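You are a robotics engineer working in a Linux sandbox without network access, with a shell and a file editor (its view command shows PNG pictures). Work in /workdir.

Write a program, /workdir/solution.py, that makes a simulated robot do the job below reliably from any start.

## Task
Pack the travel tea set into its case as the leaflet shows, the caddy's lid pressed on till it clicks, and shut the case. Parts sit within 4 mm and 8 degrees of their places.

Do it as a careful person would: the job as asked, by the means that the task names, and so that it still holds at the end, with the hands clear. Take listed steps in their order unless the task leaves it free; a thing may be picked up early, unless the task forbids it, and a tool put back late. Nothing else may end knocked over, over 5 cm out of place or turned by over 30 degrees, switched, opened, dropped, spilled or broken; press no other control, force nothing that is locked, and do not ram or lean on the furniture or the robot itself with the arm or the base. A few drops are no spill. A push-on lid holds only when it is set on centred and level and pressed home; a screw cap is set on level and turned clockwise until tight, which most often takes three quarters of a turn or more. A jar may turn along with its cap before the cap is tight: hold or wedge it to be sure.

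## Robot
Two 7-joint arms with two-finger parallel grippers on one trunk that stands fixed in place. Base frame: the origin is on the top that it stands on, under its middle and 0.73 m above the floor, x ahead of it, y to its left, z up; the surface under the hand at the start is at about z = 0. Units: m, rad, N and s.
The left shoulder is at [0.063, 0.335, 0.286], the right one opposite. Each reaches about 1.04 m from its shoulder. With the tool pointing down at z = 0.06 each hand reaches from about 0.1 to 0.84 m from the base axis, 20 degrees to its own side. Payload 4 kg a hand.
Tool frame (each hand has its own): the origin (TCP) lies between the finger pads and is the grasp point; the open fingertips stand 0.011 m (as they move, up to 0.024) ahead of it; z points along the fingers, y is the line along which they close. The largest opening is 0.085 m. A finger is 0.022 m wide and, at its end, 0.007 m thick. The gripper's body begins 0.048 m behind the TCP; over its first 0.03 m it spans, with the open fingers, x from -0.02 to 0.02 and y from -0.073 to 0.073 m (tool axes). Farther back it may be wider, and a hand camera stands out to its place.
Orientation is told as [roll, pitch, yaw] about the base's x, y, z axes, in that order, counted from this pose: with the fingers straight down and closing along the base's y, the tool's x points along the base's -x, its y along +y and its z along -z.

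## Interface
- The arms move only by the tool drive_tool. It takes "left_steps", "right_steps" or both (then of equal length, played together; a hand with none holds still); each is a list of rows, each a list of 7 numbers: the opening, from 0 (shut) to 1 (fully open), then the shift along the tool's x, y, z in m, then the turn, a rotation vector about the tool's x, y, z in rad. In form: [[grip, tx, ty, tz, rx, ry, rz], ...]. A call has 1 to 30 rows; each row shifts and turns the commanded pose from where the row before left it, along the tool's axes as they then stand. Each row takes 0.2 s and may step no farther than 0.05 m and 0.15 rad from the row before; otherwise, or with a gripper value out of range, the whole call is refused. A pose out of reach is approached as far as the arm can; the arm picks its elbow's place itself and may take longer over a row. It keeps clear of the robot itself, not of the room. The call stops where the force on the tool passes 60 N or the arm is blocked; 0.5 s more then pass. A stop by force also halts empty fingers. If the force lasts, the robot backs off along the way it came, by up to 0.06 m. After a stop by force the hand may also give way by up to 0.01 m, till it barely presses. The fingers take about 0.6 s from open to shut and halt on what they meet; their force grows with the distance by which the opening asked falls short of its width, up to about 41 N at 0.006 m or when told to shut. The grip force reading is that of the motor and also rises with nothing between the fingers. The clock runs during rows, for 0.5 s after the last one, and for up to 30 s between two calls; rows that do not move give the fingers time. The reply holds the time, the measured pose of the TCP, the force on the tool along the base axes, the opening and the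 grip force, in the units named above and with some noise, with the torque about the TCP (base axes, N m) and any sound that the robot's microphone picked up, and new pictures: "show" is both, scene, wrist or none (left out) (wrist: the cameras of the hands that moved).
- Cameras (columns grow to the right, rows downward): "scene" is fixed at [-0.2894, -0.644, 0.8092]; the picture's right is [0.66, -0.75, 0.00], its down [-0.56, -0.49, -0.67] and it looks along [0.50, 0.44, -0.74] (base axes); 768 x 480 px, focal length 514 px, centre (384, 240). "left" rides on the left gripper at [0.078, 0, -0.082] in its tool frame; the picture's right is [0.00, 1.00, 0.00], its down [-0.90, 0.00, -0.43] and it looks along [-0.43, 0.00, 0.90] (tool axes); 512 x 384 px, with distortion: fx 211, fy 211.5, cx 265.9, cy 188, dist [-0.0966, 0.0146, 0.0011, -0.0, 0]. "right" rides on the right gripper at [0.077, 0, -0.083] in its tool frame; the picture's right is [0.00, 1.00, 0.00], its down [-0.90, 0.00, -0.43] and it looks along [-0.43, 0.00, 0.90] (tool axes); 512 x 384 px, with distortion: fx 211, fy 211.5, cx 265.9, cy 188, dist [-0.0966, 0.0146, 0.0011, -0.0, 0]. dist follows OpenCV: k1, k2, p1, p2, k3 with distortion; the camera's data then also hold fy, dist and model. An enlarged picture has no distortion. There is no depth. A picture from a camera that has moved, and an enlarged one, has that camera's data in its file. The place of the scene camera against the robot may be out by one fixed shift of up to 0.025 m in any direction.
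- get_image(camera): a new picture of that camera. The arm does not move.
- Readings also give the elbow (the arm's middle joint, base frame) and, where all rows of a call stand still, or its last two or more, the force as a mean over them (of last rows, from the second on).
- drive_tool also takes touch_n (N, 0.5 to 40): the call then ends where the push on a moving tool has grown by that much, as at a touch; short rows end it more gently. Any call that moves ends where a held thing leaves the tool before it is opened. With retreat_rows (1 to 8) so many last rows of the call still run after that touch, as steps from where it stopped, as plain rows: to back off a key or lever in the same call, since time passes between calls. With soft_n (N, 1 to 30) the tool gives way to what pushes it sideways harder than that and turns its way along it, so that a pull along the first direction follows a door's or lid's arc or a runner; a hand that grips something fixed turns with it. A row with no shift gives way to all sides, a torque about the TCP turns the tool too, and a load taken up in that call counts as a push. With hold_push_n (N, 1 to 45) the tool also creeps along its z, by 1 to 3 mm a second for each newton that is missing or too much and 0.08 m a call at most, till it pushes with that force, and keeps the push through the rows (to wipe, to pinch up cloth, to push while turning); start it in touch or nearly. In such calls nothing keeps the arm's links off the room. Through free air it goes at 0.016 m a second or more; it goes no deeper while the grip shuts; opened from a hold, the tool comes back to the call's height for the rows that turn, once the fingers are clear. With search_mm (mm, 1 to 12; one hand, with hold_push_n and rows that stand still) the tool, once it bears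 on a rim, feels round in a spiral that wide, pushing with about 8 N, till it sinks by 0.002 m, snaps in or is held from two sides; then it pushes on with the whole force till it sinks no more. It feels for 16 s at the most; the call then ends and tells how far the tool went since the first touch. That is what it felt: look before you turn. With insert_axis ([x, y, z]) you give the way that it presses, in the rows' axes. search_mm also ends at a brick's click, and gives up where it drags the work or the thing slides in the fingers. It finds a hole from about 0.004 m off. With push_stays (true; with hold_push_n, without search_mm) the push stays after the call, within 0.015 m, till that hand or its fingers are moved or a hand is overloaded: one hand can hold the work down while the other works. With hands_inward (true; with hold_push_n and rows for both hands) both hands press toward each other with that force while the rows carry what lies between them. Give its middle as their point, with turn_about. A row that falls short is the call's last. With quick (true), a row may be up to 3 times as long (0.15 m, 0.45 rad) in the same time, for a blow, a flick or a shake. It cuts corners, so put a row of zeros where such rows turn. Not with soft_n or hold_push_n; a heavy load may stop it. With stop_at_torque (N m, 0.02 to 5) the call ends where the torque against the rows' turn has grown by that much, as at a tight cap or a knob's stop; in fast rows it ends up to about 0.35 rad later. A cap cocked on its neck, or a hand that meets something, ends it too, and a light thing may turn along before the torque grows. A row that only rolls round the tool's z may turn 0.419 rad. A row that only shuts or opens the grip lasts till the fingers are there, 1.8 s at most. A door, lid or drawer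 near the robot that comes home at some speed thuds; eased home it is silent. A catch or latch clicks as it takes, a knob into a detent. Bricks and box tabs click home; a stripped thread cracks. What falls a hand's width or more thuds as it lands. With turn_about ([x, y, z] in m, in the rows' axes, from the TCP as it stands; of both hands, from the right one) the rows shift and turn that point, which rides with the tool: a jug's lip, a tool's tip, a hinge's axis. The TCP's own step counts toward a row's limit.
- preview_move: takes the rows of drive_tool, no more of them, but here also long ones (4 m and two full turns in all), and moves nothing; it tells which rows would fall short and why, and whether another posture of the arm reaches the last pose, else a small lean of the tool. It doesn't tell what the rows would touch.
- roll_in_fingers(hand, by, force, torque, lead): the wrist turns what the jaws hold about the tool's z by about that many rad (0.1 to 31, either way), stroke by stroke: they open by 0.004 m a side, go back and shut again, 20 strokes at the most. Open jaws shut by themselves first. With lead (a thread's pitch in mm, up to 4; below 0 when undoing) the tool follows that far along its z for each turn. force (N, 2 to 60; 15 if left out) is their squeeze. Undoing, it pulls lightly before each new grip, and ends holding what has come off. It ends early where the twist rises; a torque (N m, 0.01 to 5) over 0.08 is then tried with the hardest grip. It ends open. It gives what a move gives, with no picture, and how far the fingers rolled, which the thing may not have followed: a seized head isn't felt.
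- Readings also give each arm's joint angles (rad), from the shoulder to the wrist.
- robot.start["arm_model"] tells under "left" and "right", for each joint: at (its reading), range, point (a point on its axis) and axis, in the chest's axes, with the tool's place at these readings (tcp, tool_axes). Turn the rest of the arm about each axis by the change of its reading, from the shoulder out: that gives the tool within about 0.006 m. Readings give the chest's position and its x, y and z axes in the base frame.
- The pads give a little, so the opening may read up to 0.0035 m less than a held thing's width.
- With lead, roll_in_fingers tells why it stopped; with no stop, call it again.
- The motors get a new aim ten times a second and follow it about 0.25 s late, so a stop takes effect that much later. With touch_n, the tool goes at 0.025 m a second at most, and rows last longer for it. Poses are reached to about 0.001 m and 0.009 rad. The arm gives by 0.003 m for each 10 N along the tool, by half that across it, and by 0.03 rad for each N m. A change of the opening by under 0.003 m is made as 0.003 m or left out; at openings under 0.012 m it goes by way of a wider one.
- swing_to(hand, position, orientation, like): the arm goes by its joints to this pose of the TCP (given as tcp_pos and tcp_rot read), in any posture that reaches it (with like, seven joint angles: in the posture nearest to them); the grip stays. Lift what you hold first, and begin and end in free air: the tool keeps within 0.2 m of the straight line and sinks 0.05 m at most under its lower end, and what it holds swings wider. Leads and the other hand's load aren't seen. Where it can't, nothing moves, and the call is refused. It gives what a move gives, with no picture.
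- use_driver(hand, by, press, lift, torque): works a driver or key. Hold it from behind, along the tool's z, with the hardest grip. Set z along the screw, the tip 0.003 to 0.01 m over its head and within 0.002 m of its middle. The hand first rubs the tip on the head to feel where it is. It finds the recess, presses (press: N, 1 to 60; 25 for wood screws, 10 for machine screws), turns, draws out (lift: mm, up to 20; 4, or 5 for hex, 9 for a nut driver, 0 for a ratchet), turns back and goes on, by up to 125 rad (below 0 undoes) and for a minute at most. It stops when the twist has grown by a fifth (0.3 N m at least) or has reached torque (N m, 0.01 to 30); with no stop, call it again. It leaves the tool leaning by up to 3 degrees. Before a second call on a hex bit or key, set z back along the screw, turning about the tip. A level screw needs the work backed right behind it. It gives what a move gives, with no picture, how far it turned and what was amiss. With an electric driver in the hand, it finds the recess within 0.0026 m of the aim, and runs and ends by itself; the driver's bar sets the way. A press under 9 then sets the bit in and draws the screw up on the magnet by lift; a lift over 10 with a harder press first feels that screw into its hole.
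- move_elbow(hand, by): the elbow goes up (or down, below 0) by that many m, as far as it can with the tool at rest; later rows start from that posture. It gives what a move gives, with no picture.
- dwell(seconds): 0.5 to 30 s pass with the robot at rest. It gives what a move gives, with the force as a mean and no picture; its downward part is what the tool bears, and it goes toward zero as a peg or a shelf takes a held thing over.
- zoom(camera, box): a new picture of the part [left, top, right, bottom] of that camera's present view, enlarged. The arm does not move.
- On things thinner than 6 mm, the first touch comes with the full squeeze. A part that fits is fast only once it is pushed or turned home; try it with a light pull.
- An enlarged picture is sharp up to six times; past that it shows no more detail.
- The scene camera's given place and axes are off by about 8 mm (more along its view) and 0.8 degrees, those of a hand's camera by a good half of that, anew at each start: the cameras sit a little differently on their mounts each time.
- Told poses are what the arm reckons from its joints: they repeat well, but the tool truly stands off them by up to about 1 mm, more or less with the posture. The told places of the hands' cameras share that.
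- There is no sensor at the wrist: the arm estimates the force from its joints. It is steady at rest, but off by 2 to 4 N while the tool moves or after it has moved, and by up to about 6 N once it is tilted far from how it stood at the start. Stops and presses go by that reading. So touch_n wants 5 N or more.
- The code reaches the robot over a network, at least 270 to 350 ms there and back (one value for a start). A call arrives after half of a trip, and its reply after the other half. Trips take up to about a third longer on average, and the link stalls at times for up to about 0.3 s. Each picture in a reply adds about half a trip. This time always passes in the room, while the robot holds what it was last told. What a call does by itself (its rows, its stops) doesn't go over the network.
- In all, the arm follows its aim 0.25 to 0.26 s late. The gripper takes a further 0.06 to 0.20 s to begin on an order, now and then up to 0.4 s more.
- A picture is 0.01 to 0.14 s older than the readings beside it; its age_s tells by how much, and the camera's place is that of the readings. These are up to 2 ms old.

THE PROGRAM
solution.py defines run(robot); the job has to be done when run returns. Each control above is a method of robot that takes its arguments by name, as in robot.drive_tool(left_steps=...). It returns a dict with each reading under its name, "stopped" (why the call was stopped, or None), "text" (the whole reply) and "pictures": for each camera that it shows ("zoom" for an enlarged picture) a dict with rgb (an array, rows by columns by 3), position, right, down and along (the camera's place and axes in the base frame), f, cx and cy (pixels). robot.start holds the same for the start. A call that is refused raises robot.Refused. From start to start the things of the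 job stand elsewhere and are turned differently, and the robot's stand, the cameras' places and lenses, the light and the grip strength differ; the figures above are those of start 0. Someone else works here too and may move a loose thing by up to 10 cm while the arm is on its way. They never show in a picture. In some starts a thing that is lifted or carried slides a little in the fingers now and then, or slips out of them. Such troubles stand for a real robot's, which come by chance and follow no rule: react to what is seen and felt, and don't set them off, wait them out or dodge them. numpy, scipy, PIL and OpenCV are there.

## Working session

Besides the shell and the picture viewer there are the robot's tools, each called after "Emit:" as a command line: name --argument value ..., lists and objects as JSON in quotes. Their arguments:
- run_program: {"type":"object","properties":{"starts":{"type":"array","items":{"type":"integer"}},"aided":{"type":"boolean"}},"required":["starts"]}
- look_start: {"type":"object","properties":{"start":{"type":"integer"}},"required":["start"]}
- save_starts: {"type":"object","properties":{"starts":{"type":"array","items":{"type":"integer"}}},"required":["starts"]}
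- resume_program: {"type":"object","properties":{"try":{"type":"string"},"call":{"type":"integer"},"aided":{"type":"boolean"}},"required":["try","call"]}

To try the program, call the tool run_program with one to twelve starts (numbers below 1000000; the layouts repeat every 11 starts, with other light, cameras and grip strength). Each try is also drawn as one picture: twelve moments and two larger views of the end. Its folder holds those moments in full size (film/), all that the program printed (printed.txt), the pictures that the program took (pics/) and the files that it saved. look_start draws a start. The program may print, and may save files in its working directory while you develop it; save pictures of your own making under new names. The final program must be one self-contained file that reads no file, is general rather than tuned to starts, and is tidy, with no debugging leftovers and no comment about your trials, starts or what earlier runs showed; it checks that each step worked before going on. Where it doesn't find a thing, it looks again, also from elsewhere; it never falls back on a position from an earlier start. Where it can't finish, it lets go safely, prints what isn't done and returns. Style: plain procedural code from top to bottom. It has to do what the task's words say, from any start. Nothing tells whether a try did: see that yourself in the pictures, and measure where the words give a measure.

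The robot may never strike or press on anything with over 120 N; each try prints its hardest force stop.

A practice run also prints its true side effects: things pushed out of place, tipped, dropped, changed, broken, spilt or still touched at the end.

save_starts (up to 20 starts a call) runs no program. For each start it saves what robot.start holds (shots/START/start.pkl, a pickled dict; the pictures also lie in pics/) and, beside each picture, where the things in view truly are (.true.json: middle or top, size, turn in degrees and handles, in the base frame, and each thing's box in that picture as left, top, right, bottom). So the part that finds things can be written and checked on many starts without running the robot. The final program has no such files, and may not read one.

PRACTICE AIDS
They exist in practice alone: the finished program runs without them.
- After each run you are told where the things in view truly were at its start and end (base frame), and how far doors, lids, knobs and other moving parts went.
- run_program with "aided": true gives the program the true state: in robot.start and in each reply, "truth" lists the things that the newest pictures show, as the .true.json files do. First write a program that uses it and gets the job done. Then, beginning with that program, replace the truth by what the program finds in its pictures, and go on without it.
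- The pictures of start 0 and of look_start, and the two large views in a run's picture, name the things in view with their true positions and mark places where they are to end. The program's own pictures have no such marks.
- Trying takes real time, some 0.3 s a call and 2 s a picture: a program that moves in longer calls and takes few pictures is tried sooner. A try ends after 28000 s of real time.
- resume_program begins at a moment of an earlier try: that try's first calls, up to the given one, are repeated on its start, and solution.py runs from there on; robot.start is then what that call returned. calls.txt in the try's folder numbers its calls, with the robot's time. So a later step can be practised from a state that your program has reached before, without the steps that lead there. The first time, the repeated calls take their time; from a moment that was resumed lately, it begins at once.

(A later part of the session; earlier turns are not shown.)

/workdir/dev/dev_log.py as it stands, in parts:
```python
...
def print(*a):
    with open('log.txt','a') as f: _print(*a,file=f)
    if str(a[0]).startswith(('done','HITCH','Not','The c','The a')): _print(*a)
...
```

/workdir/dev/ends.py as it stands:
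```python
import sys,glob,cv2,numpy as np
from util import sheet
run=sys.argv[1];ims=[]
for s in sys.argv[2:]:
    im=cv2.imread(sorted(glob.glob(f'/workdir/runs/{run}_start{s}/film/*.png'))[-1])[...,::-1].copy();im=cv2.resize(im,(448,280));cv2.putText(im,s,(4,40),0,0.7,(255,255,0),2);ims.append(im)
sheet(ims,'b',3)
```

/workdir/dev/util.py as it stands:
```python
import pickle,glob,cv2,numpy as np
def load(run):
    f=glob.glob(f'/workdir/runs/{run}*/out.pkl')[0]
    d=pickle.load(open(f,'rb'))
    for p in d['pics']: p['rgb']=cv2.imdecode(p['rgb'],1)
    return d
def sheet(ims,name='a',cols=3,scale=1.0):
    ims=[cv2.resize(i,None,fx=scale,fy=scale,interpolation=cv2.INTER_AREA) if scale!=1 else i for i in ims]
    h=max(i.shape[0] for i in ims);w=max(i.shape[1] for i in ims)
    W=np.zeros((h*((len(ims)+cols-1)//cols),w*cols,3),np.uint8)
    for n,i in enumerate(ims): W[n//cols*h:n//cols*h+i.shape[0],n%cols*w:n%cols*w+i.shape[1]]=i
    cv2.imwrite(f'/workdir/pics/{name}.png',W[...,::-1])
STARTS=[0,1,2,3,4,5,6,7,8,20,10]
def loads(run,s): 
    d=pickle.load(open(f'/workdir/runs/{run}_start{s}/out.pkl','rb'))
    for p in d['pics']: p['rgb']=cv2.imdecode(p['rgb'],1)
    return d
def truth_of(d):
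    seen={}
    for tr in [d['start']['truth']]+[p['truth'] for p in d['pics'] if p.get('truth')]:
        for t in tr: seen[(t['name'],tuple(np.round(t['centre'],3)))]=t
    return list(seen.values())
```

```bash
cd /workdir; cp dev/final_039.py solution.py; grep -n "scoop\|HITCH" runs/041_start407/log.txt | cut -c1-170 | head -30; echo; grep -n "caddy lid\|HITCH" runs/041_start410/log.txt | cut -c1-170 | head -10
```

```text
9:VIEW left [ 80. -28. 350.] [ 120. -160.   30.] 108 ['pot', 'infuser', 'pot lid', 'pitcher', 'caddy', 'caddy lid', 'cup', 'scoop']
15:VIEW left [193. 242. 414.] [280. 280.  30.] 117 ['pitcher', 'caddy', 'caddy lid', 'cup', 'scoop']
18:VIEW right [ 457. -434.  403.] [ 400. -240.   30.] 117 ['pitcher', 'caddy', 'caddy lid', 'cup', 'scoop']
22:   found? scoop #89 pic [29] [ 341.  -441.3    4.5] [14.7 12.7 89.3] score 0.40 shown 0.40
23:   found? scoop #90 pic [30] [ 349.7 -442.3   -0.7] [-10.8 -11.8  89.5] score 0.41 shown 0.38
24:VIEW right [ 312. -621.  376.] [ 320. -600.   30.] 119 ['caddy lid', 'cup', 'scoop']
27:   found? scoop #95 pic [34] [ 105.1 -551.6    5.1] [ -7.7 -11.2  68.4] score 0.60 shown 0.69
28:   found? scoop #96 pic [35] [ 105.  -551.6    4.9] [ -7.7 -11.2  68.5] score 0.59 shown 0.43
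29:   found? scoop #97 pic [36] [ 309.5 -599.4    4.5] [-7.8 -6.8  0.4] score 0.34 shown 0.43
30:   found? scoop #98 pic [37] [ 111.  -526.6    8. ] [17.  16.1 72. ] score 0.29 shown 0.39
31:   found? scoop #100 pic [39] [ 306.7 -597.2    8.7] [-16.   -3.4   0.2] score 0.33 shown 0.44
32:   found? scoop #102 pic [41] [ 105.  -551.8    5. ] [ -7.7 -11.1  68.5] score 0.59 shown 0.68
33:   found? scoop #103 pic [42] [ 105.4 -551.7    5.6] [ -7.5 -11.4  68.4] score 0.58 shown 0.42
34:   found? scoop #104 pic [43] [ 307.7 -596.9    9.9] [-16.   -0.3   0.1] score 0.34 shown 0.42
35:VIEW right [ 131. -670.  415.] [ 160. -720.   30.] 92 ['scoop']
36:VIEW right [ 402. -501.  374.] [ 520. -520.   30.] 67 ['scoop']
38:VIEW right [277. 211. 386.] [120. 360.  30.] 74 ['scoop']
39:VIEW right [ 307. -161.  319.] [ 120. -360.   30.] 32 ['scoop']
40:   found? scoop #122 pic [51] [ 162.2 -394.     6.6] [30.7  5.4 -6.5] score 0.32 shown 0.43
41:   found? scoop #124 pic [53] [307.2  16.5  -2.2] [ 3.5 -3.8 -0.8] score 0.33 shown 0.38
42:VIEW right [ 307. -161.  319.] [480. 320.  30.] 0 ['scoop']
43:VIEW left [145. 662. 379.] [ 80. 480.  30.] 84 ['scoop']
44:VIEW left [424.  23. 412.] [520. -80.  30.] 48 ['scoop']
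45:VIEW right [ 193. -740.  414.] [ 160. -880.   30.] 57 ['scoop']
46:   found? scoop #144 pic [61] [ 300.  -599.2    7.9] [-13.1 -11.  177.1] score 0.46 shown 0.38
47:VIEW right [ 492. -656.  388.] [ 600. -680.   30.] 44 ['scoop']
48:VIEW left [400. 520. 411.] [520. 400.  30.] 50 ['scoop']
49:VIEW left [400. 520. 411.] [600. 200.  30.] 0 ['scoop']
50:VIEW left [400. 520. 411.] [480. 240.  30.] 0 ['scoop']
51:Hitch: not found: scoop

7:VIEW left [124. -71. 356.] [ 160. -200.   30.] 117 ['pot', 'infuser', 'pot lid', 'pitcher', 'caddy', 'caddy lid', 'cup', 'scoop']
17:VIEW left [380. 239. 381.] [360. 280.  30.] 121 ['caddy', 'caddy lid', 'cup', 'scoop']
18:VIEW right [ 148. -549.  390.] [ 200. -480.   30.] 126 ['caddy', 'caddy lid', 'cup', 'scoop']
19:   found? caddy lid #77 pic [30] [ 156.9 -578.6   -1.3] [ -2.5 -18.5  -0. ] score 0.69 shown 0.92
68:Hitch: there is no way to take the caddy lid
69:HITCH #212 there is no way to take the caddy lid
70:VIEW right [ 155. -464.  286.] [ 160. -600.   30.] 58 ['caddy lid']
71:   found? caddy lid #215 pic [61] [ 154.7 -578.8    3.6] [ -1.7 -18.   -0.7] score 0.78 shown 0.92
72:FETCH caddy lid right 5.2 14 32
73:   again caddy lid #218 pic [62] [2.8 0.1 2.2] [ 1.3 -0.3  0. ] score 0.84 shown 1.00
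```

```bash
cd /workdir; cmp solution.py dev/final_039.py && echo same; wc solution.py; python3 -c "import ast;ast.parse(open('solution.py').read());print('parses')"; grep -nE "open\(|pickle|np\.load|imread|imwrite|truth|start [0-9]|trial|debug|TODO" solution.py | head -20; ls runs | tail -20
```

```text
same
  2201  14019 107049 solution.py
parses
033_start321
034_start321
035_start321
036_start321
037_start321
038_start321
039_start400
039_start401
039_start402
039_start403
039_start404
039_start405
039_start406
039_start407
039_start408
039_start409
039_start410
040_start410
041_start407
041_start410
```

```bash
cd /workdir; sed -n 1,140p solution.py
```

```text
"""Packs the travel tea set into its case as the leaflet shows, and shuts the case.

Lengths are in mm and angles in rad; a pose is a 4 x 4 matrix. A part's origin is the middle of
its foot, with the spout toward -x. The case's origin is the middle of its floor, with the hinge
toward +y. Things are found by fitting their edges to pictures from the hand cameras.
"""
from functools import lru_cache
from itertools import product

import cv2
import numpy as np
from numpy.lib.stride_tricks import sliding_window_view
from numpy.linalg import inv, norm
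from scipy.ndimage import gaussian_filter1d, minimum_filter1d
from scipy.sparse import csr_matrix
from scipy.sparse.csgraph import dijkstra
from scipy.spatial.transform import Rotation

X, Y, Z = np.eye(3)
FINGERS_DOWN = np.diag([-1., 1., -1., 1.])
SIDE = {'left': 1, 'right': -1}
FULL_OPENING, WIDE, LOOSE = 85., 16., 8.
BOARD_TOP = 8.
LID_OPEN, LID_FALLS, LID_ON_CATCH = np.radians([108, 45, 2.5])
LID_TOP = 82.
LEAFLET_LEAN = np.radians(27)
WALL_AT_LEAST = 630.
PATIENCE = 48

# Per part: the width that the fingers meet; how many turns leave it the same (0: any); the tilts in
# degrees at which it can be left; the ways to hold it, best first (height, how far the fingertips
# reach past that, shift along x, roll about x); the blocks that hold it, the gripped one first (half
# length, half width, bottom, top, corner radius, shift along x).
KINDS = {
    'pot': dict(width=58., same=1, rests=(0, 25, 50, 75, 95, 180), holds=[(27, 7, 0, 0)],
                blocks=[(29, 29, 0, 47, 29), (11, 4, 9, 43, 3, 36), (11, 6, 21, 47, 3, -36)]),
    'infuser': dict(width=41., same=0, rests=(0, 25, 83, 105, 180), holds=[(31, 6, 0, 0), (12, 6, 0, 0)],
                    blocks=[(21, 21, 0, 32, 21)]),
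    'pot lid': dict(width=14., same=0, rests=(0, 30, 50, 136), holds=[(20, 5.5, 0, 0)],
                    blocks=[(7, 7, 11, 24.5, 7), (21.5, 21.5, 0, 9, 21.5), (13, 13, 0, 12, 13)]),
    'pitcher': dict(width=50., same=1, rests=(0, 90, 180), holds=[(48, 12, 0, 0), (34, 9, 0, 0)],
                    blocks=[(25, 25, 0, 62, 25), (5, 3, 50, 62, 3, -25)]),
    'caddy': dict(width=44., same=0, rests=(0, 90, 180), holds=[(38, 11, 0, 0), (24, 9, 0, 0)],
                  blocks=[(22, 22, 0, 44, 22), (19.3, 19.3, 0, 56, 19.3)]),
    'caddy lid': dict(width=44.4, same=0, rests=(0, 30, 55, 95, 180), blocks=[(22.2, 22.2, 0, 16, 22.2)],
                      holds=[(12, 8, 0, 0), (14, 6, 0, 0), (3, 4, 0, 0)]),
    'cup': dict(width=50., same=0, rests=(0, 25, 73, 105, 180), holds=[(31, 9, 0, 0), (31, 6, 0, 0), (12, 6, 0, 0)],
                blocks=[(25, 25, 0, 32, 25)]),
    'scoop': dict(width=26., same=2, rests=(0,), blocks=[(46, 13, 0, 15, 0)],
                  holds=[(13, 5, along, roll) for roll in (0, -0.2, 0.2) for along in (0, -25, 25)]),
}

# The pot's lid is taken by its edge when its knob is underneath.
EDGE_GRIP = dict(KINDS['pot lid'], width=43., holds=[(8, 5, 0, 0)], blocks=[(21.5, 21.5, 0, 24.5, 21.5)])

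# The foam's round pockets (x, y, radius) and the scoop's slot (x, y, half length, half width).
POCKETS = [(-72.3, 26.4, 29.9), (25.9, 28.5, 25.9), (94., 28.5, 22.9), (-90.3, -41.7, 21.5), (-14.2, -41.7, 21.5)]
SLOT = (72.9, -41.7, 46.9, 13.9)
FOAM_TOP = 26.

# The leaflet's steps: the part, its seat in the case, the height of the rim that it passes on
# its way there, and the earlier step whose part it sits in or on.
STEPS = [
    ('pot', (*POCKETS[0][:2], 8.), FOAM_TOP, None),
    ('infuser', (*POCKETS[0][:2], 24.5), 55., 0),
    ('pot lid', (*POCKETS[0][:2], 50.), 56.5, 1),
    ('pitcher', (*POCKETS[1][:2], 8.), FOAM_TOP, None),
    ('caddy', (*POCKETS[2][:2], 8.), FOAM_TOP, None),
    ('caddy lid', (*POCKETS[2][:2], 52.), 64., 4),
    ('cup', (*POCKETS[3][:2], 8.), FOAM_TOP, None),
    ('cup', (*POCKETS[4][:2], 8.), FOAM_TOP, None),
    ('cup', (*POCKETS[3][:2], 17.3), 40., 6),
    ('cup', (*POCKETS[4][:2], 17.3), 40., 7),
    ('scoop', (*SLOT[:2], 20.), FOAM_TOP, None),
]

# Parts with sharp edges and little play: the half length of the rim that has to fit, and whether it
# goes over its counterpart (1) or into it (-1).
SNUG = {'caddy lid': (20., 1), 'scoop': (46., -1)}

# What the program knows and holds at present; run() fills it.
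state = {}


# ---------------------------------------------------------------- poses

def pose(at=(0, 0, 0), turn=(0, 0, 0)):
    """Poses from shifts and rotation vectors, each one or many."""
    at, turn = np.broadcast_arrays(np.asarray(at, float), np.asarray(turn, float))
    T = np.zeros(at.shape[:-1] + (4, 4))
    T[..., :3, :3] = Rotation.from_rotvec(turn.reshape(-1, 3).copy()).as_matrix().reshape(at.shape + (3,))
    T[..., :3, 3], T[..., 3, 3] = at, 1
    return T


def about(axis, angle):
    return pose(turn=np.multiply.outer(angle, axis))


def shift(axis, length):
    return pose(np.multiply.outer(length, axis))


def origin(T):
    return T[..., :3, 3]


def turn_of(T):
    return Rotation.from_matrix(T[..., :3, :3].reshape(-1, 3, 3)).as_rotvec().reshape(T.shape[:-2] + (3,))


def turned(T, vectors):
    return vectors @ np.swapaxes(T[..., :3, :3], -1, -2)


def placed(T, points):
    return turned(T, points) + T[..., None, :3, 3]


def dot(a, b):
    return (a * b).sum(-1)


def unit(v):
    return v / (norm(v, axis=-1, keepdims=True) + 1e-12)


def tilt_of(T):
    return np.arccos(np.clip(np.abs(T[..., 2, 2]), 0, 1))


def upset_of(T):
    """How far the z axis is turned from straight up."""
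    return np.arccos(np.clip(T[..., 2, 2], -1, 1))


def yaw_of(T):
    return np.arctan2(T[..., 1, 0] - T[..., 0, 1], T[..., 0, 0] + T[..., 1, 1])
```

Emit:
run_program --starts '[7001,7002,7003,7004,7005,7006,7007,7008,7009,7010,7011]' --aided false

```text
start 7001: the program ran to its end; ended at 855 s after 449 calls; force stops 0; side effects: none; picture: runs/042_start7001/film.png
truly, at the start (base frame, m): travel tea case middle [0.253, -0.17, 0.015], turned -179.0 degrees; little clay pot middle [0.214, 0.024, 0.032], turned -71.0 degrees; infuser basket middle [0.332, 0.197, 0.024], turned 136.0 degrees; clay pot lid middle [0.316, -0.037, 0.012], turned -36.0 degrees; glass tea pitcher middle [0.313, -0.44, 0.039], turned -90.0 degrees; small tea caddy middle [0.365, -0.53, 0.033], turned 167.0 degrees; small clay cup middle [0.158, 0.157, 0.024], turned 93.0 degrees; small clay cup middle [0.111, -0.017, 0.016], turned 124.0 degrees; small clay cup middle [0.145, -0.43, 0.024], turned -90.0 degrees; small clay cup middle [0.228, -0.43, 0.024], turned -90.0 degrees; bamboo tea scoop middle [0.213, -0.518, 0.016], turned 15.0 degrees; caddy lid middle [0.286, -0.604, 0.016], turned 34.0 degrees; tea set leaflet middle [0.491, 0.097, 0.133], turned -92.0 degrees; travel tea case lid middle [0.256, -0.305, 0.093], turned to 108.0 degrees (shut 0.0, open 108.0); second tea set board middle [0.233, -0.5, 0.004], turned -90.0 degrees
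truly, at the end (base frame, m): travel tea case middle [0.253, -0.17, 0.015], turned -179.0 degrees; infuser basket middle [0.325, -0.195, 0.041], turned 75.0 degrees; clay pot lid middle [0.325, -0.196, 0.062], turned -49.0 degrees; small tea caddy middle [0.16, -0.2, 0.036], turned -4.0 degrees; second tea set board middle [0.233, -0.5, 0.004], turned -90.0 degrees
truly, parts that move: travel tea case lid turns from 0 (shut) to 108 (open) degrees: 108 at the start, -0 to 108 on the way, -0 at the end
Hitch: the pitcher could not be gripped
Hitch: a part slipped out of the fingers
Hitch: the case's lid is not where it was
The tea set is packed and the case is shut.

start 7002: the program ran to its end; ended at 800 s after 421 calls; force stops 0; side effects: none; picture: runs/042_start7002/film.png
truly, at the start (base frame, m): travel tea case middle [0.277, -0.19, 0.015], turned 172.0 degrees; little clay pot middle [0.271, 0.181, 0.032], turned 91.0 degrees; infuser basket middle [0.415, 0.262, 0.02], turned 175.0 degrees; clay pot lid middle [0.281, 0.011, 0.012], turned 114.0 degrees; glass tea pitcher middle [0.363, -0.39, 0.039], turned -90.0 degrees; small tea caddy middle [0.281, -0.465, 0.036], turned 94.0 degrees; small clay cup middle [0.333, 0.277, 0.021], turned -85.0 degrees; small clay cup middle [0.198, 0.086, 0.024], turned 4.0 degrees; small clay cup middle [0.199, -0.359, 0.024], turned -107.0 degrees; small clay cup middle [0.278, -0.38, 0.024], turned -90.0 degrees; bamboo tea scoop middle [0.174, -0.46, 0.016], turned -163.0 degrees; caddy lid middle [0.278, -0.536, 0.016], turned 59.0 degrees; tea set leaflet middle [0.545, 0.182, 0.133], turned -90.0 degrees; travel tea case lid middle [0.259, -0.324, 0.093], turned to 108.0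 degrees (shut 0.0, open 108.0); second tea set board middle [0.283, -0.45, 0.004], turned -90.0 degrees; first tea set board middle [0.283, 0.16, 0.004], turned -90.0 degrees
truly, at the end (base frame, m): travel tea case middle [0.278, -0.19, 0.015], turned 172.0 degrees; infuser basket middle [0.346, -0.226, 0.041], turned 112.0 degrees; small clay cup middle [0.297, -0.151, 0.024], turned -122.0 degrees; second tea set board middle [0.283, -0.45, 0.004], turned -90.0 degrees
truly, parts that move: travel tea case lid turns from 0 (shut) to 108 (open) degrees: 108 at the start, -0 to 108 on the way, -0 at the end
The tea set is packed and the case is shut.

start 7003: the program ran to its end; ended at 797 s after 432 calls; force stops 0; side effects: none; picture: runs/042_start7003/film.png
truly, at the start (base frame, m): travel tea case middle [0.32, -0.122, 0.015], turned -168.0 degrees; little clay pot middle [0.409, 0.14, 0.032], turned 90.0 degrees; infuser basket middle [0.449, 0.31, 0.024], turned -171.0 degrees; clay pot lid middle [0.328, 0.22, 0.02], turned -90.0 degrees; glass tea pitcher middle [0.418, -0.358, 0.039], turned -23.0 degrees; small tea caddy middle [0.343, -0.422, 0.036], turned 79.0 degrees; small clay cup middle [0.372, 0.324, 0.021], turned 28.0 degrees; small clay cup middle [0.235, 0.199, 0.024], turned -164.0 degrees; small clay cup middle [0.245, -0.33, 0.024], turned -90.0 degrees; small clay cup middle [0.33, -0.349, 0.024], turned -100.0 degrees; bamboo tea scoop middle [0.271, -0.496, 0.016], turned 88.0 degrees; caddy lid middle [0.34, -0.503, 0.016], turned 66.0 degrees; tea set leaflet middle [0.616, 0.193, 0.133], turned -87.0 degrees; travel tea case lid middle [0.349, -0.255, 0.093], turned to 108.0 degrees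 (shut 0.0, open 108.0); first tea set board middle [0.333, 0.21, 0.004], turned -90.0 degrees; second tea set board middle [0.333, -0.4, 0.004], turned -90.0 degrees
truly, at the end (base frame, m): travel tea case middle [0.323, -0.123, 0.015], turned -168.0 degrees; little clay pot middle [0.399, -0.134, 0.032], turned -167.0 degrees; infuser basket middle [0.401, -0.133, 0.041], turned 154.0 degrees; clay pot lid middle [0.401, -0.133, 0.062], turned -166.0 degrees; small clay cup middle [0.403, -0.063, 0.034], turned -123.0 degrees; small clay cup middle [0.403, -0.063, 0.024], turned 176.0 degrees
truly, parts that move: travel tea case lid turns from 0 (shut) to 108 (open) degrees: 108 at the start, -0 to 108 on the way, -0 at the end
Hitch: the cup could not be gripped
The tea set is packed and the case is shut.

start 7004: the program ran to its end; ended at 833 s after 437 calls; force stops 0; side effects: none; picture: runs/042_start7004/film.png
truly, at the start (base frame, m): travel tea case middle [0.471, -0.329, 0.015], turned 110.0 degrees; little clay pot middle [0.308, -0.028, 0.024], turned 161.0 degrees; infuser basket middle [0.244, 0.2, 0.024], turned -90.0 degrees; clay pot lid middle [0.148, 0.124, 0.02], turned -16.0 degrees; glass tea pitcher middle [0.324, -0.519, 0.039], turned -146.0 degrees; small tea caddy middle [0.318, -0.737, 0.028], turned 84.0 degrees; small clay cup middle [0.113, 0.224, 0.016], turned 129.0 degrees; small clay cup middle [0.182, 0.004, 0.024], turned -21.0 degrees; small clay cup middle [0.155, -0.472, 0.024], turned -94.0 degrees; small clay cup middle [0.26, -0.5, 0.024], turned -178.0 degrees; bamboo tea scoop middle [0.116, -0.678, 0.008], turned 148.0 degrees; caddy lid middle [0.222, -0.624, 0.016],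 turned -139.0 degrees; travel tea case lid middle [0.343, -0.376, 0.093], turned to 108.0 degrees (shut 0.0, open 108.0); tea set leaflet middle [0.5, 0.171, 0.133], turned -89.0 degrees; second tea set board middle [0.245, -0.569, 0.004], turned -96.0 degrees
truly, at the end (base frame, m): travel tea case middle [0.473, -0.33, 0.015], turned 110.0 degrees; little clay pot middle [0.473, -0.405, 0.032], turned 110.0 degrees; second tea set board middle [0.245, -0.569, 0.004], turned -96.0 degrees
truly, parts that move: travel tea case lid turns from 0 (shut) to 108 (open) degrees: 108 at the start, -0 to 108 on the way, -0 at the end
Hitch: the caddy lid could not be gripped
The tea set is packed and the case is shut.

start 7005: the program ran to its end; ended at 866 s after 464 calls; force stops 0; side effects: none; picture: runs/042_start7005/film.png
truly, at the start (base frame, m): travel tea case middle [0.282, -0.137, 0.015], turned -92.0 degrees; little clay pot middle [0.409, 0.235, 0.032], turned 174.0 degrees; infuser basket middle [0.461, 0.329, 0.021], turned -70.0 degrees; clay pot lid middle [0.217, 0.067, 0.012], turned -53.0 degrees; glass tea pitcher middle [0.422, -0.341, 0.039], turned -86.0 degrees; small tea caddy middle [0.433, -0.491, 0.036], turned 169.0 degrees; small clay cup middle [0.271, 0.328, 0.021], turned -76.0 degrees; small clay cup middle [0.249, 0.225, 0.024], turned 141.0 degrees; small clay cup middle [0.254, -0.343, 0.024], turned -86.0 degrees; small clay cup middle [0.349, -0.357, 0.024], turned 146.0 degrees; bamboo tea scoop middle [0.266, -0.49, 0.016], turned -93.0 degrees; caddy lid middle [0.354, -0.468, 0.016], turned -64.0 degrees; travel tea case lid middle [0.418, -0.142, 0.093], turned to 108.0 degrees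 (shut 0.0, open 108.0); tea set leaflet middle [0.625, 0.256, 0.133], turned -92.0 degrees; first tea set board middle [0.337, 0.214, 0.004], turned -89.0 degrees; second tea set board middle [0.346, -0.407, 0.004], turned -86.0 degrees
truly, at the end (base frame, m): travel tea case middle [0.282, -0.136, 0.015], turned -92.0 degrees; little clay pot middle [0.31, -0.066, 0.032], turned -92.0 degrees; infuser basket middle [0.311, -0.064, 0.041], turned 134.0 degrees; clay pot lid middle [0.311, -0.064, 0.062], turned -68.0 degrees; small clay cup middle [0.24, -0.12, 0.034], turned 127.0 degrees; small clay cup middle [0.243, -0.043, 0.024], turned 129.0 degrees; small clay cup middle [0.24, -0.119, 0.024], turned -174.0 degrees
truly, parts that move: travel tea case lid turns from 0 (shut) to 108 (open) degrees: 108 at the start, -0 to 108 on the way, -0 at the end
Hitch: the pot is not where it was
Hitch: a part slipped out of the fingers
The tea set is packed and the case is shut.

start 7006: the program ran to its end; ended at 815 s after 439 calls; force stops 0; side effects: none; picture: runs/042_start7006/film.png
truly, at the start (base frame, m): travel tea case middle [0.282, -0.237, 0.015], turned -82.0 degrees; little clay pot middle [0.277, -0.032, 0.024], turned 96.0 degrees; infuser basket middle [0.436, 0.156, 0.024], turned -134.0 degrees; clay pot lid middle [0.416, 0.004, 0.02], turned 124.0 degrees; glass tea pitcher middle [0.413, -0.44, 0.039], turned -90.0 degrees; small tea caddy middle [0.31, -0.595, 0.036], turned -123.0 degrees; small clay cup middle [0.267, 0.145, 0.024], turned -16.0 degrees; small clay cup middle [0.241, 0.068, 0.024], turned 96.0 degrees; small clay cup middle [0.232, -0.466, 0.024], turned 173.0 degrees; small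 clay cup middle [0.328, -0.43, 0.024], turned -90.0 degrees; bamboo tea scoop middle [0.205, -0.583, 0.014], turned 53.0 degrees; caddy lid middle [0.431, -0.573, 0.016], turned 172.0 degrees; tea set leaflet middle [0.61, 0.13, 0.133], turned -90.0 degrees; second tea set board middle [0.333, -0.5, 0.004], turned -90.0 degrees; travel tea case lid middle [0.416, -0.219, 0.093], turned to 108.0 degrees (shut 0.0, open 108.0); first tea set board middle [0.341, 0.107, 0.004], turned -92.0 degrees
truly, at the end (base frame, m): travel tea case middle [0.28, -0.238, 0.015], turned -82.0 degrees; little clay pot middle [0.298, -0.164, 0.032], turned -82.0 degrees; infuser basket middle [0.297, -0.163, 0.041], turned -127.0 degrees; clay pot lid middle [0.297, -0.163, 0.062], turned 88.0 degrees; small clay cup middle [0.226, -0.155, 0.034], turned -22.0 degrees; second tea set board middle [0.333, -0.5, 0.004], turned -90.0 degrees
truly, parts that move: travel tea case lid turns from 0 (shut) to 108 (open) degrees: 108 at the start, -0 to 108 on the way, -0 at the end
Hitch: the pitcher could not be gripped
The tea set is packed and the case is shut.

start 7007: the program ran to its end; ended at 902 s after 469 calls; force stops 0; side effects: none; picture: runs/042_start7007/film.png
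truly, at the start (base frame, m): travel tea case middle [0.215, -0.223, 0.015], turned -89.0 degrees; little clay pot middle [0.243, -0.021, 0.026], turned -72.0 degrees; infuser basket middle [0.236, 0.199, 0.024], turned 61.0 degrees; clay pot lid middle [0.224, 0.098, 0.02], turned 51.0 degrees; glass tea pitcher middle [0.317, -0.427, 0.039], turned -33.0 degrees; small tea caddy middle [0.351, -0.539, 0.036], turned 72.0 degrees; small clay cup middle [0.126, 0.178, 0.024], turned 92.0 degrees; small clay cup middle [0.136, 0.087, 0.024], turned 168.0 degrees; small clay cup middle [0.228, -0.43, 0.024], turned -90.0 degrees; bamboo tea scoop middle [0.104, -0.551, 0.013], turned 69.0 degrees; caddy lid middle [0.231, -0.585, 0.016], turned -130.0 degrees; tea set leaflet middle [0.487, 0.171, 0.133], turned -90.0 degrees; travel tea case lid middle [0.351, -0.222, 0.093], turned to 108.0 degrees (shut 0.0, open 108.0); second tea set board middle [0.233, -0.5, 0.004], turned -90.0 degrees
truly, at the end (base frame, m): travel tea case middle [0.215, -0.224, 0.015], turned -89.0 degrees; second tea set board middle [0.233, -0.5, 0.004], turned -90.0 degrees
truly, parts that move: travel tea case lid turns from 0 (shut) to 108 (open) degrees: 108 at the start, -0 to 108 on the way, -0 at the end
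The tea set is packed and the case is shut.

start 7008: the program ran to its end; ended at 782 s after 422 calls; force stops 0; side effects: none; picture: runs/042_start7008/film.png
truly, at the start (base frame, m): travel tea case middle [0.236, -0.112, 0.015], turned 177.0 degrees; little clay pot middle [0.378, 0.175, 0.032], turned -54.0 degrees; infuser basket middle [0.388, 0.349, 0.024], turned 136.0 degrees; clay pot lid middle [0.285, 0.128, 0.012], turned -72.0 degrees; glass tea pitcher middle [0.363, -0.29, 0.039], turned -90.0 degrees; small tea caddy middle [0.181, -0.351, 0.036], turned 154.0 degrees; small clay cup middle [0.219, 0.354, 0.024], turned -155.0 degrees; small clay cup middle [0.177, 0.114, 0.016], turned -15.0 degrees; small clay cup middle [0.195, -0.28, 0.024], turned -90.0 degrees; small clay cup middle [0.278, -0.28, 0.024], turned -90.0 degrees; bamboo tea scoop middle [0.231, -0.442, 0.016], turned -9.0 degrees; caddy lid middle [0.364, -0.419, 0.016], turned -89.0 degrees; tea set leaflet middle [0.557, 0.262, 0.133], turned -87.0 degrees; travel tea case lid middle [0.23, -0.248, 0.093], turned to 108.0 degrees (shut 0.0, open 108.0); first tea set board middle [0.283, 0.26, 0.004], turned -90.0 degrees; second tea set board middle [0.283, -0.35, 0.004], turned -90.0 degrees
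truly, at the end (base frame, m): travel tea case middle [0.236, -0.112, 0.015], turned 178.0 degrees; little clay pot middle [0.306, -0.141, 0.032], turned 177.0 degrees; infuser basket middle [0.307, -0.142, 0.041], turned 72.0 degrees; clay pot lid middle [0.306, -0.142, 0.062], turned -59.0 degrees; glass tea pitcher middle [0.209, -0.139, 0.039], turned 178.0 degrees; small clay cup middle [0.252, -0.071, 0.024], turned -37.0 degrees; small clay cup middle [0.329, -0.075, 0.024], turned -48.0 degrees
truly, parts that move: travel tea case lid turns from 0 (shut) to 108 (open) degrees: 108 at the start, -0 to 108 on the way, -0 at the end
The tea set is packed and the case is shut.

start 7009: the program ran to its end; ended at 830 s after 428 calls; force stops 0; side effects: none; picture: runs/042_start7009/film.png
truly, at the start (base frame, m): travel tea case middle [0.309, -0.123, 0.015], turned -163.0 degrees; little clay pot middle [0.381, 0.195, 0.032], turned -18.0 degrees; infuser basket middle [0.407, 0.301, 0.024], turned -147.0 degrees; clay pot lid middle [0.276, 0.191, 0.02], turned -59.0 degrees; glass tea pitcher middle [0.413, -0.34, 0.039], turned -90.0 degrees; small tea caddy middle [0.4, -0.418, 0.036], turned 175.0 degrees; small clay cup middle [0.291, 0.305, 0.024], turned -124.0 degrees; small clay cup middle [0.233, 0.087, 0.02], turned -19.0 degrees; small clay cup middle [0.245, -0.33, 0.024], turned -90.0 degrees; bamboo tea scoop middle [0.201, -0.425, 0.013], turned -110.0 degrees; caddy lid middle [0.327, -0.492, 0.016], turned 51.0 degrees; travel tea case lid middle [0.349, -0.253, 0.093], turned to 108.0 degrees (shut 0.0, open 108.0); tea set leaflet middle [0.613, 0.278, 0.133], turned -87.0 degrees; first tea set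 board middle [0.337, 0.211, 0.004], turned -88.0 degrees; second tea set board middle [0.333, -0.4, 0.004], turned -90.0 degrees
truly, at the end (base frame, m): travel tea case middle [0.31, -0.124, 0.015], turned -163.0 degrees; little clay pot middle [0.386, -0.128, 0.032], turned -163.0 degrees; infuser basket middle [0.387, -0.129, 0.041], turned 77.0 degrees; clay pot lid middle [0.387, -0.129, 0.062], turned -28.0 degrees; small clay cup middle [0.385, -0.058, 0.024], turned -168.0 degrees; small clay cup middle [0.311, -0.08, 0.024], turned -33.0 degrees
truly, parts that move: travel tea case lid turns from 0 (shut) to 108 (open) degrees: 108 at the start, -0 to 108 on the way, -0 at the end
The tea set is packed and the case is shut.

start 7010: the program ran to its end; ended at 789 s after 420 calls; force stops 0; side effects: none; picture: runs/042_start7010/film.png
truly, at the start (base frame, m): travel tea case middle [0.263, -0.236, 0.015], turned -88.0 degrees; little clay pot middle [0.169, 0.093, 0.032], turned -175.0 degrees; infuser basket middle [0.363, 0.227, 0.02], turned -169.0 degrees; clay pot lid middle [0.281, -0.037, 0.012], turned 166.0 degrees; glass tea pitcher middle [0.195, -0.41, 0.039], turned 88.0 degrees; small tea caddy middle [0.394, -0.531, 0.036], turned -101.0 degrees; small clay cup middle [0.257, 0.213, 0.024], turned 152.0 degrees; small clay cup middle [0.375, -0.037, 0.016], turned -157.0 degrees; small clay cup middle [0.195, -0.489, 0.024], turned 138.0 degrees; small clay cup middle [0.28, -0.469, 0.024], turned -56.0 degrees; bamboo tea scoop middle [0.287, -0.614, 0.014], turned 96.0 degrees; caddy lid middle [0.155, -0.578, 0.014], turned 126.0 degrees; tea set leaflet middle [0.551, 0.041, 0.133], turned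 -87.0 degrees; travel tea case lid middle [0.398, -0.232, 0.093], turned to 108.0 degrees (shut 0.0, open 108.0); first tea set board middle [0.283, 0.11, 0.004], turned -90.0 degrees; second tea set board middle [0.283, -0.5, 0.004], turned -90.0 degrees
truly, at the end (base frame, m): travel tea case middle [0.257, -0.235, 0.015], turned -88.0 degrees; little clay pot middle [0.281, -0.164, 0.032], turned -89.0 degrees; infuser basket middle [0.281, -0.162, 0.041], turned 17.0 degrees; clay pot lid middle [0.281, -0.162, 0.062], turned -177.0 degrees; glass tea pitcher middle [0.287, -0.261, 0.039], turned -89.0 degrees; small tea caddy middle [0.289, -0.328, 0.036], turned -77.0 degrees; small clay cup middle [0.212, -0.146, 0.024], turned 122.0 degrees; small clay cup middle [0.215, -0.223, 0.024], turned 175.0 degrees; small clay cup middle [0.212, -0.147, 0.034], turned 4.0 degrees; second tea set board middle [0.283, -0.5, 0.004], turned -90.0 degrees
truly, parts that move: travel tea case lid turns from 0 (shut) to 108 (open) degrees: 108 at the start, -0 to 108 on the way, -0 at the end
The tea set is packed and the case is shut.

start 7011: the program ran to its end; ended at 764 s after 409 calls; force stops 0; side effects: none; picture: runs/042_start7011/film.png
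truly, at the start (base frame, m): travel tea case middle [0.291, -0.235, 0.015], turned -87.0 degrees; little clay pot middle [0.423, 0.125, 0.032], turned -104.0 degrees; infuser basket middle [0.46, 0.217, 0.024], turned -3.0 degrees; clay pot lid middle [0.248, 0.014, 0.02], turned -148.0 degrees; glass tea pitcher middle [0.428, -0.417, 0.039], turned 162.0 degrees; small tea caddy middle [0.397, -0.619, 0.033], turned 103.0 degrees; small clay cup middle [0.246, 0.142, 0.024], turned 144.0 degrees; small clay cup middle [0.341, -0.036, 0.016], turned -83.0 degrees; small clay cup middle [0.245, -0.43, 0.024], turned -90.0 degrees; small clay cup middle [0.314, -0.449, 0.024], turned 176.0 degrees; bamboo tea scoop middle [0.214, -0.596, 0.016], turned -71.0 degrees; caddy lid middle [0.289, -0.574, 0.016], turned 92.0 degrees; travel tea case lid middle [0.426, -0.228, 0.093], turned to 108.0 degrees (shut 0.0, open 108.0); second tea set board middle [0.333, -0.5, 0.004], turned -90.0 degrees; first tea set board middle [0.352, 0.114, 0.004], turned -88.0 degrees; tea set leaflet middle [0.605, 0.176, 0.133], turned -87.0 degrees
truly, at the end (base frame, m): travel tea case middle [0.287, -0.234, 0.015], turned -87.0 degrees; little clay pot middle [0.309, -0.161, 0.032], turned -87.0 degrees; infuser basket middle [0.309, -0.159, 0.041], turned -77.0 degrees; clay pot lid middle [0.31, -0.159, 0.062], turned -115.0 degrees; glass tea pitcher middle [0.317, -0.259, 0.039], turned -87.0 degrees; small tea caddy middle [0.32, -0.327, 0.036], turned 107.0 degrees; small clay cup middle [0.239, -0.147, 0.024], turned 103.0 degrees; small clay cup middle [0.245, -0.223, 0.024], turned -80.0 degrees; small clay cup middle [0.244, -0.223, 0.034], turned -56.0 degrees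; small clay cup middle [0.24, -0.147, 0.034], turned -120.0 degrees; second tea set board middle [0.333, -0.5, 0.004], turned -90.0 degrees
truly, parts that move: travel tea case lid turns from 0 (shut) to 108 (open) degrees: 108 at the start, -0 to 108 on the way, -0 at the end
The tea set is packed and the case is shut.
```

```bash
cd /workdir/dev; export OMP_NUM_THREADS=1; cat lastlook.py | head -40; python3 lastlook.py 042 7001 7002 7003 7004 7005 7006 7007 7008 7009 7010 7011; python3 ends.py 042 7001 7002 7003 7004 7005 7006 7007 7008 7009 7010 7011; ls -la pics/a.png pics/b.png; ls ../runs/042_start7001; tail -40 ../runs/042_start7001/calls.txt | cut -c1-220
```

```text
# lastlook.py RUN STARTS -> the last look into the open case of each try
import sys,glob,cv2,numpy as np
from util import sheet
run=sys.argv[1];ims=[]
for s in sys.argv[2:]:
    d=f'/workdir/runs/{run}_start{s}';L=[l.split() for l in open(d+'/calls.txt') if l.split() and l.split()[0].isdigit()]
    zc=[int(l[0]) for l in L if l[-1]=='zoom'];fs=sorted(f for f in glob.glob(d+'/pics/*.png') if '/000_' not in f)
    runs=[c for c in zc if all(c+k in zc for k in range(7)) and c-1 not in zc]
    c=runs[-1] if runs else zc[-1]
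    im=cv2.imread(fs[zc.index(c)])[...,::-1];im=(255*(im/255)**0.7).astype(np.uint8).copy();cv2.putText(im,f'{s}:{c}',(4,20),0,0.7,(255,255,0),2);ims.append(cv2.resize(im,(448,336)))
sheet(ims,'a',3)
calls.txt
film
film.png
pics
printed.txt
solution.py
410 761.0 s zoom
411 763.0 s drive_tool
412 765.3 s drive_tool
413 766.7 s drive_tool
414 773.8 s drive_tool
415 780.6 s drive_tool
416 785.3 s drive_tool
417 787.4 s drive_tool
418 789.4 s drive_tool
419 791.5 s drive_tool
420 793.7 s drive_tool
421 794.0 s zoom
422 796.2 s drive_tool
423 799.7 s drive_tool
424 803.3 s drive_tool
425 804.5 s drive_tool
426 805.8 s drive_tool
427 807.0 s drive_tool
428 808.3 s drive_tool
429 810.9 s drive_tool
430 812.9 s drive_tool
431 813.3 s zoom
432 815.3 s drive_tool
433 818.9 s drive_tool
434 820.7 s drive_tool
435 824.0 s swing_to
436 824.3 s zoom
437 827.3 s zoom
438 827.9 s zoom
439 831.0 s drive_tool
440 833.4 s drive_tool
441 833.7 s zoom
442 837.4 s zoom
443 841.1 s drive_tool
444 841.4 s zoom
445 844.9 s drive_tool
446 846.8 s drive_tool
447 848.1 s move_elbow
448 852.2 s swing_to
449 854.6 s drive_toolls: cannot access 'pics/a.png': No such file or directory
ls: cannot access 'pics/b.png': No such file or directory
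```

```bash
cd /workdir/dev; cat util.py | head -30; ls -la /workdir/pics/a.png /workdir/pics/b.png 2>&1
```

```text
import pickle,glob,cv2,numpy as np
def load(run):
    f=glob.glob(f'/workdir/runs/{run}*/out.pkl')[0]
    d=pickle.load(open(f,'rb'))
    for p in d['pics']: p['rgb']=cv2.imdecode(p['rgb'],1)
    return d
def sheet(ims,name='a',cols=3,scale=1.0):
    ims=[cv2.resize(i,None,fx=scale,fy=scale,interpolation=cv2.INTER_AREA) if scale!=1 else i for i in ims]
    h=max(i.shape[0] for i in ims);w=max(i.shape[1] for i in ims)
    W=np.zeros((h*((len(ims)+cols-1)//cols),w*cols,3),np.uint8)
    for n,i in enumerate(ims): W[n//cols*h:n//cols*h+i.shape[0],n%cols*w:n%cols*w+i.shape[1]]=i
    cv2.imwrite(f'/workdir/pics/{name}.png',W[...,::-1])
STARTS=[0,1,2,3,4,5,6,7,8,20,10]
def loads(run,s): 
    d=pickle.load(open(f'/workdir/runs/{run}_start{s}/out.pkl','rb'))
    for p in d['pics']: p['rgb']=cv2.imdecode(p['rgb'],1)
    return d
def truth_of(d):
    seen={}
    for tr in [d['start']['truth']]+[p['truth'] for p in d['pics'] if p.get('truth')]:
        for t in tr: seen[(t['name'],tuple(np.round(t['centre'],3)))]=t
    return list(seen.values())
-rw-r--r-- 1 agent agent 2149514 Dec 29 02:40 /workdir/pics/a.png
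-rw-r--r-- 1 agent agent 1783980 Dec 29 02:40 /workdir/pics/b.png
```

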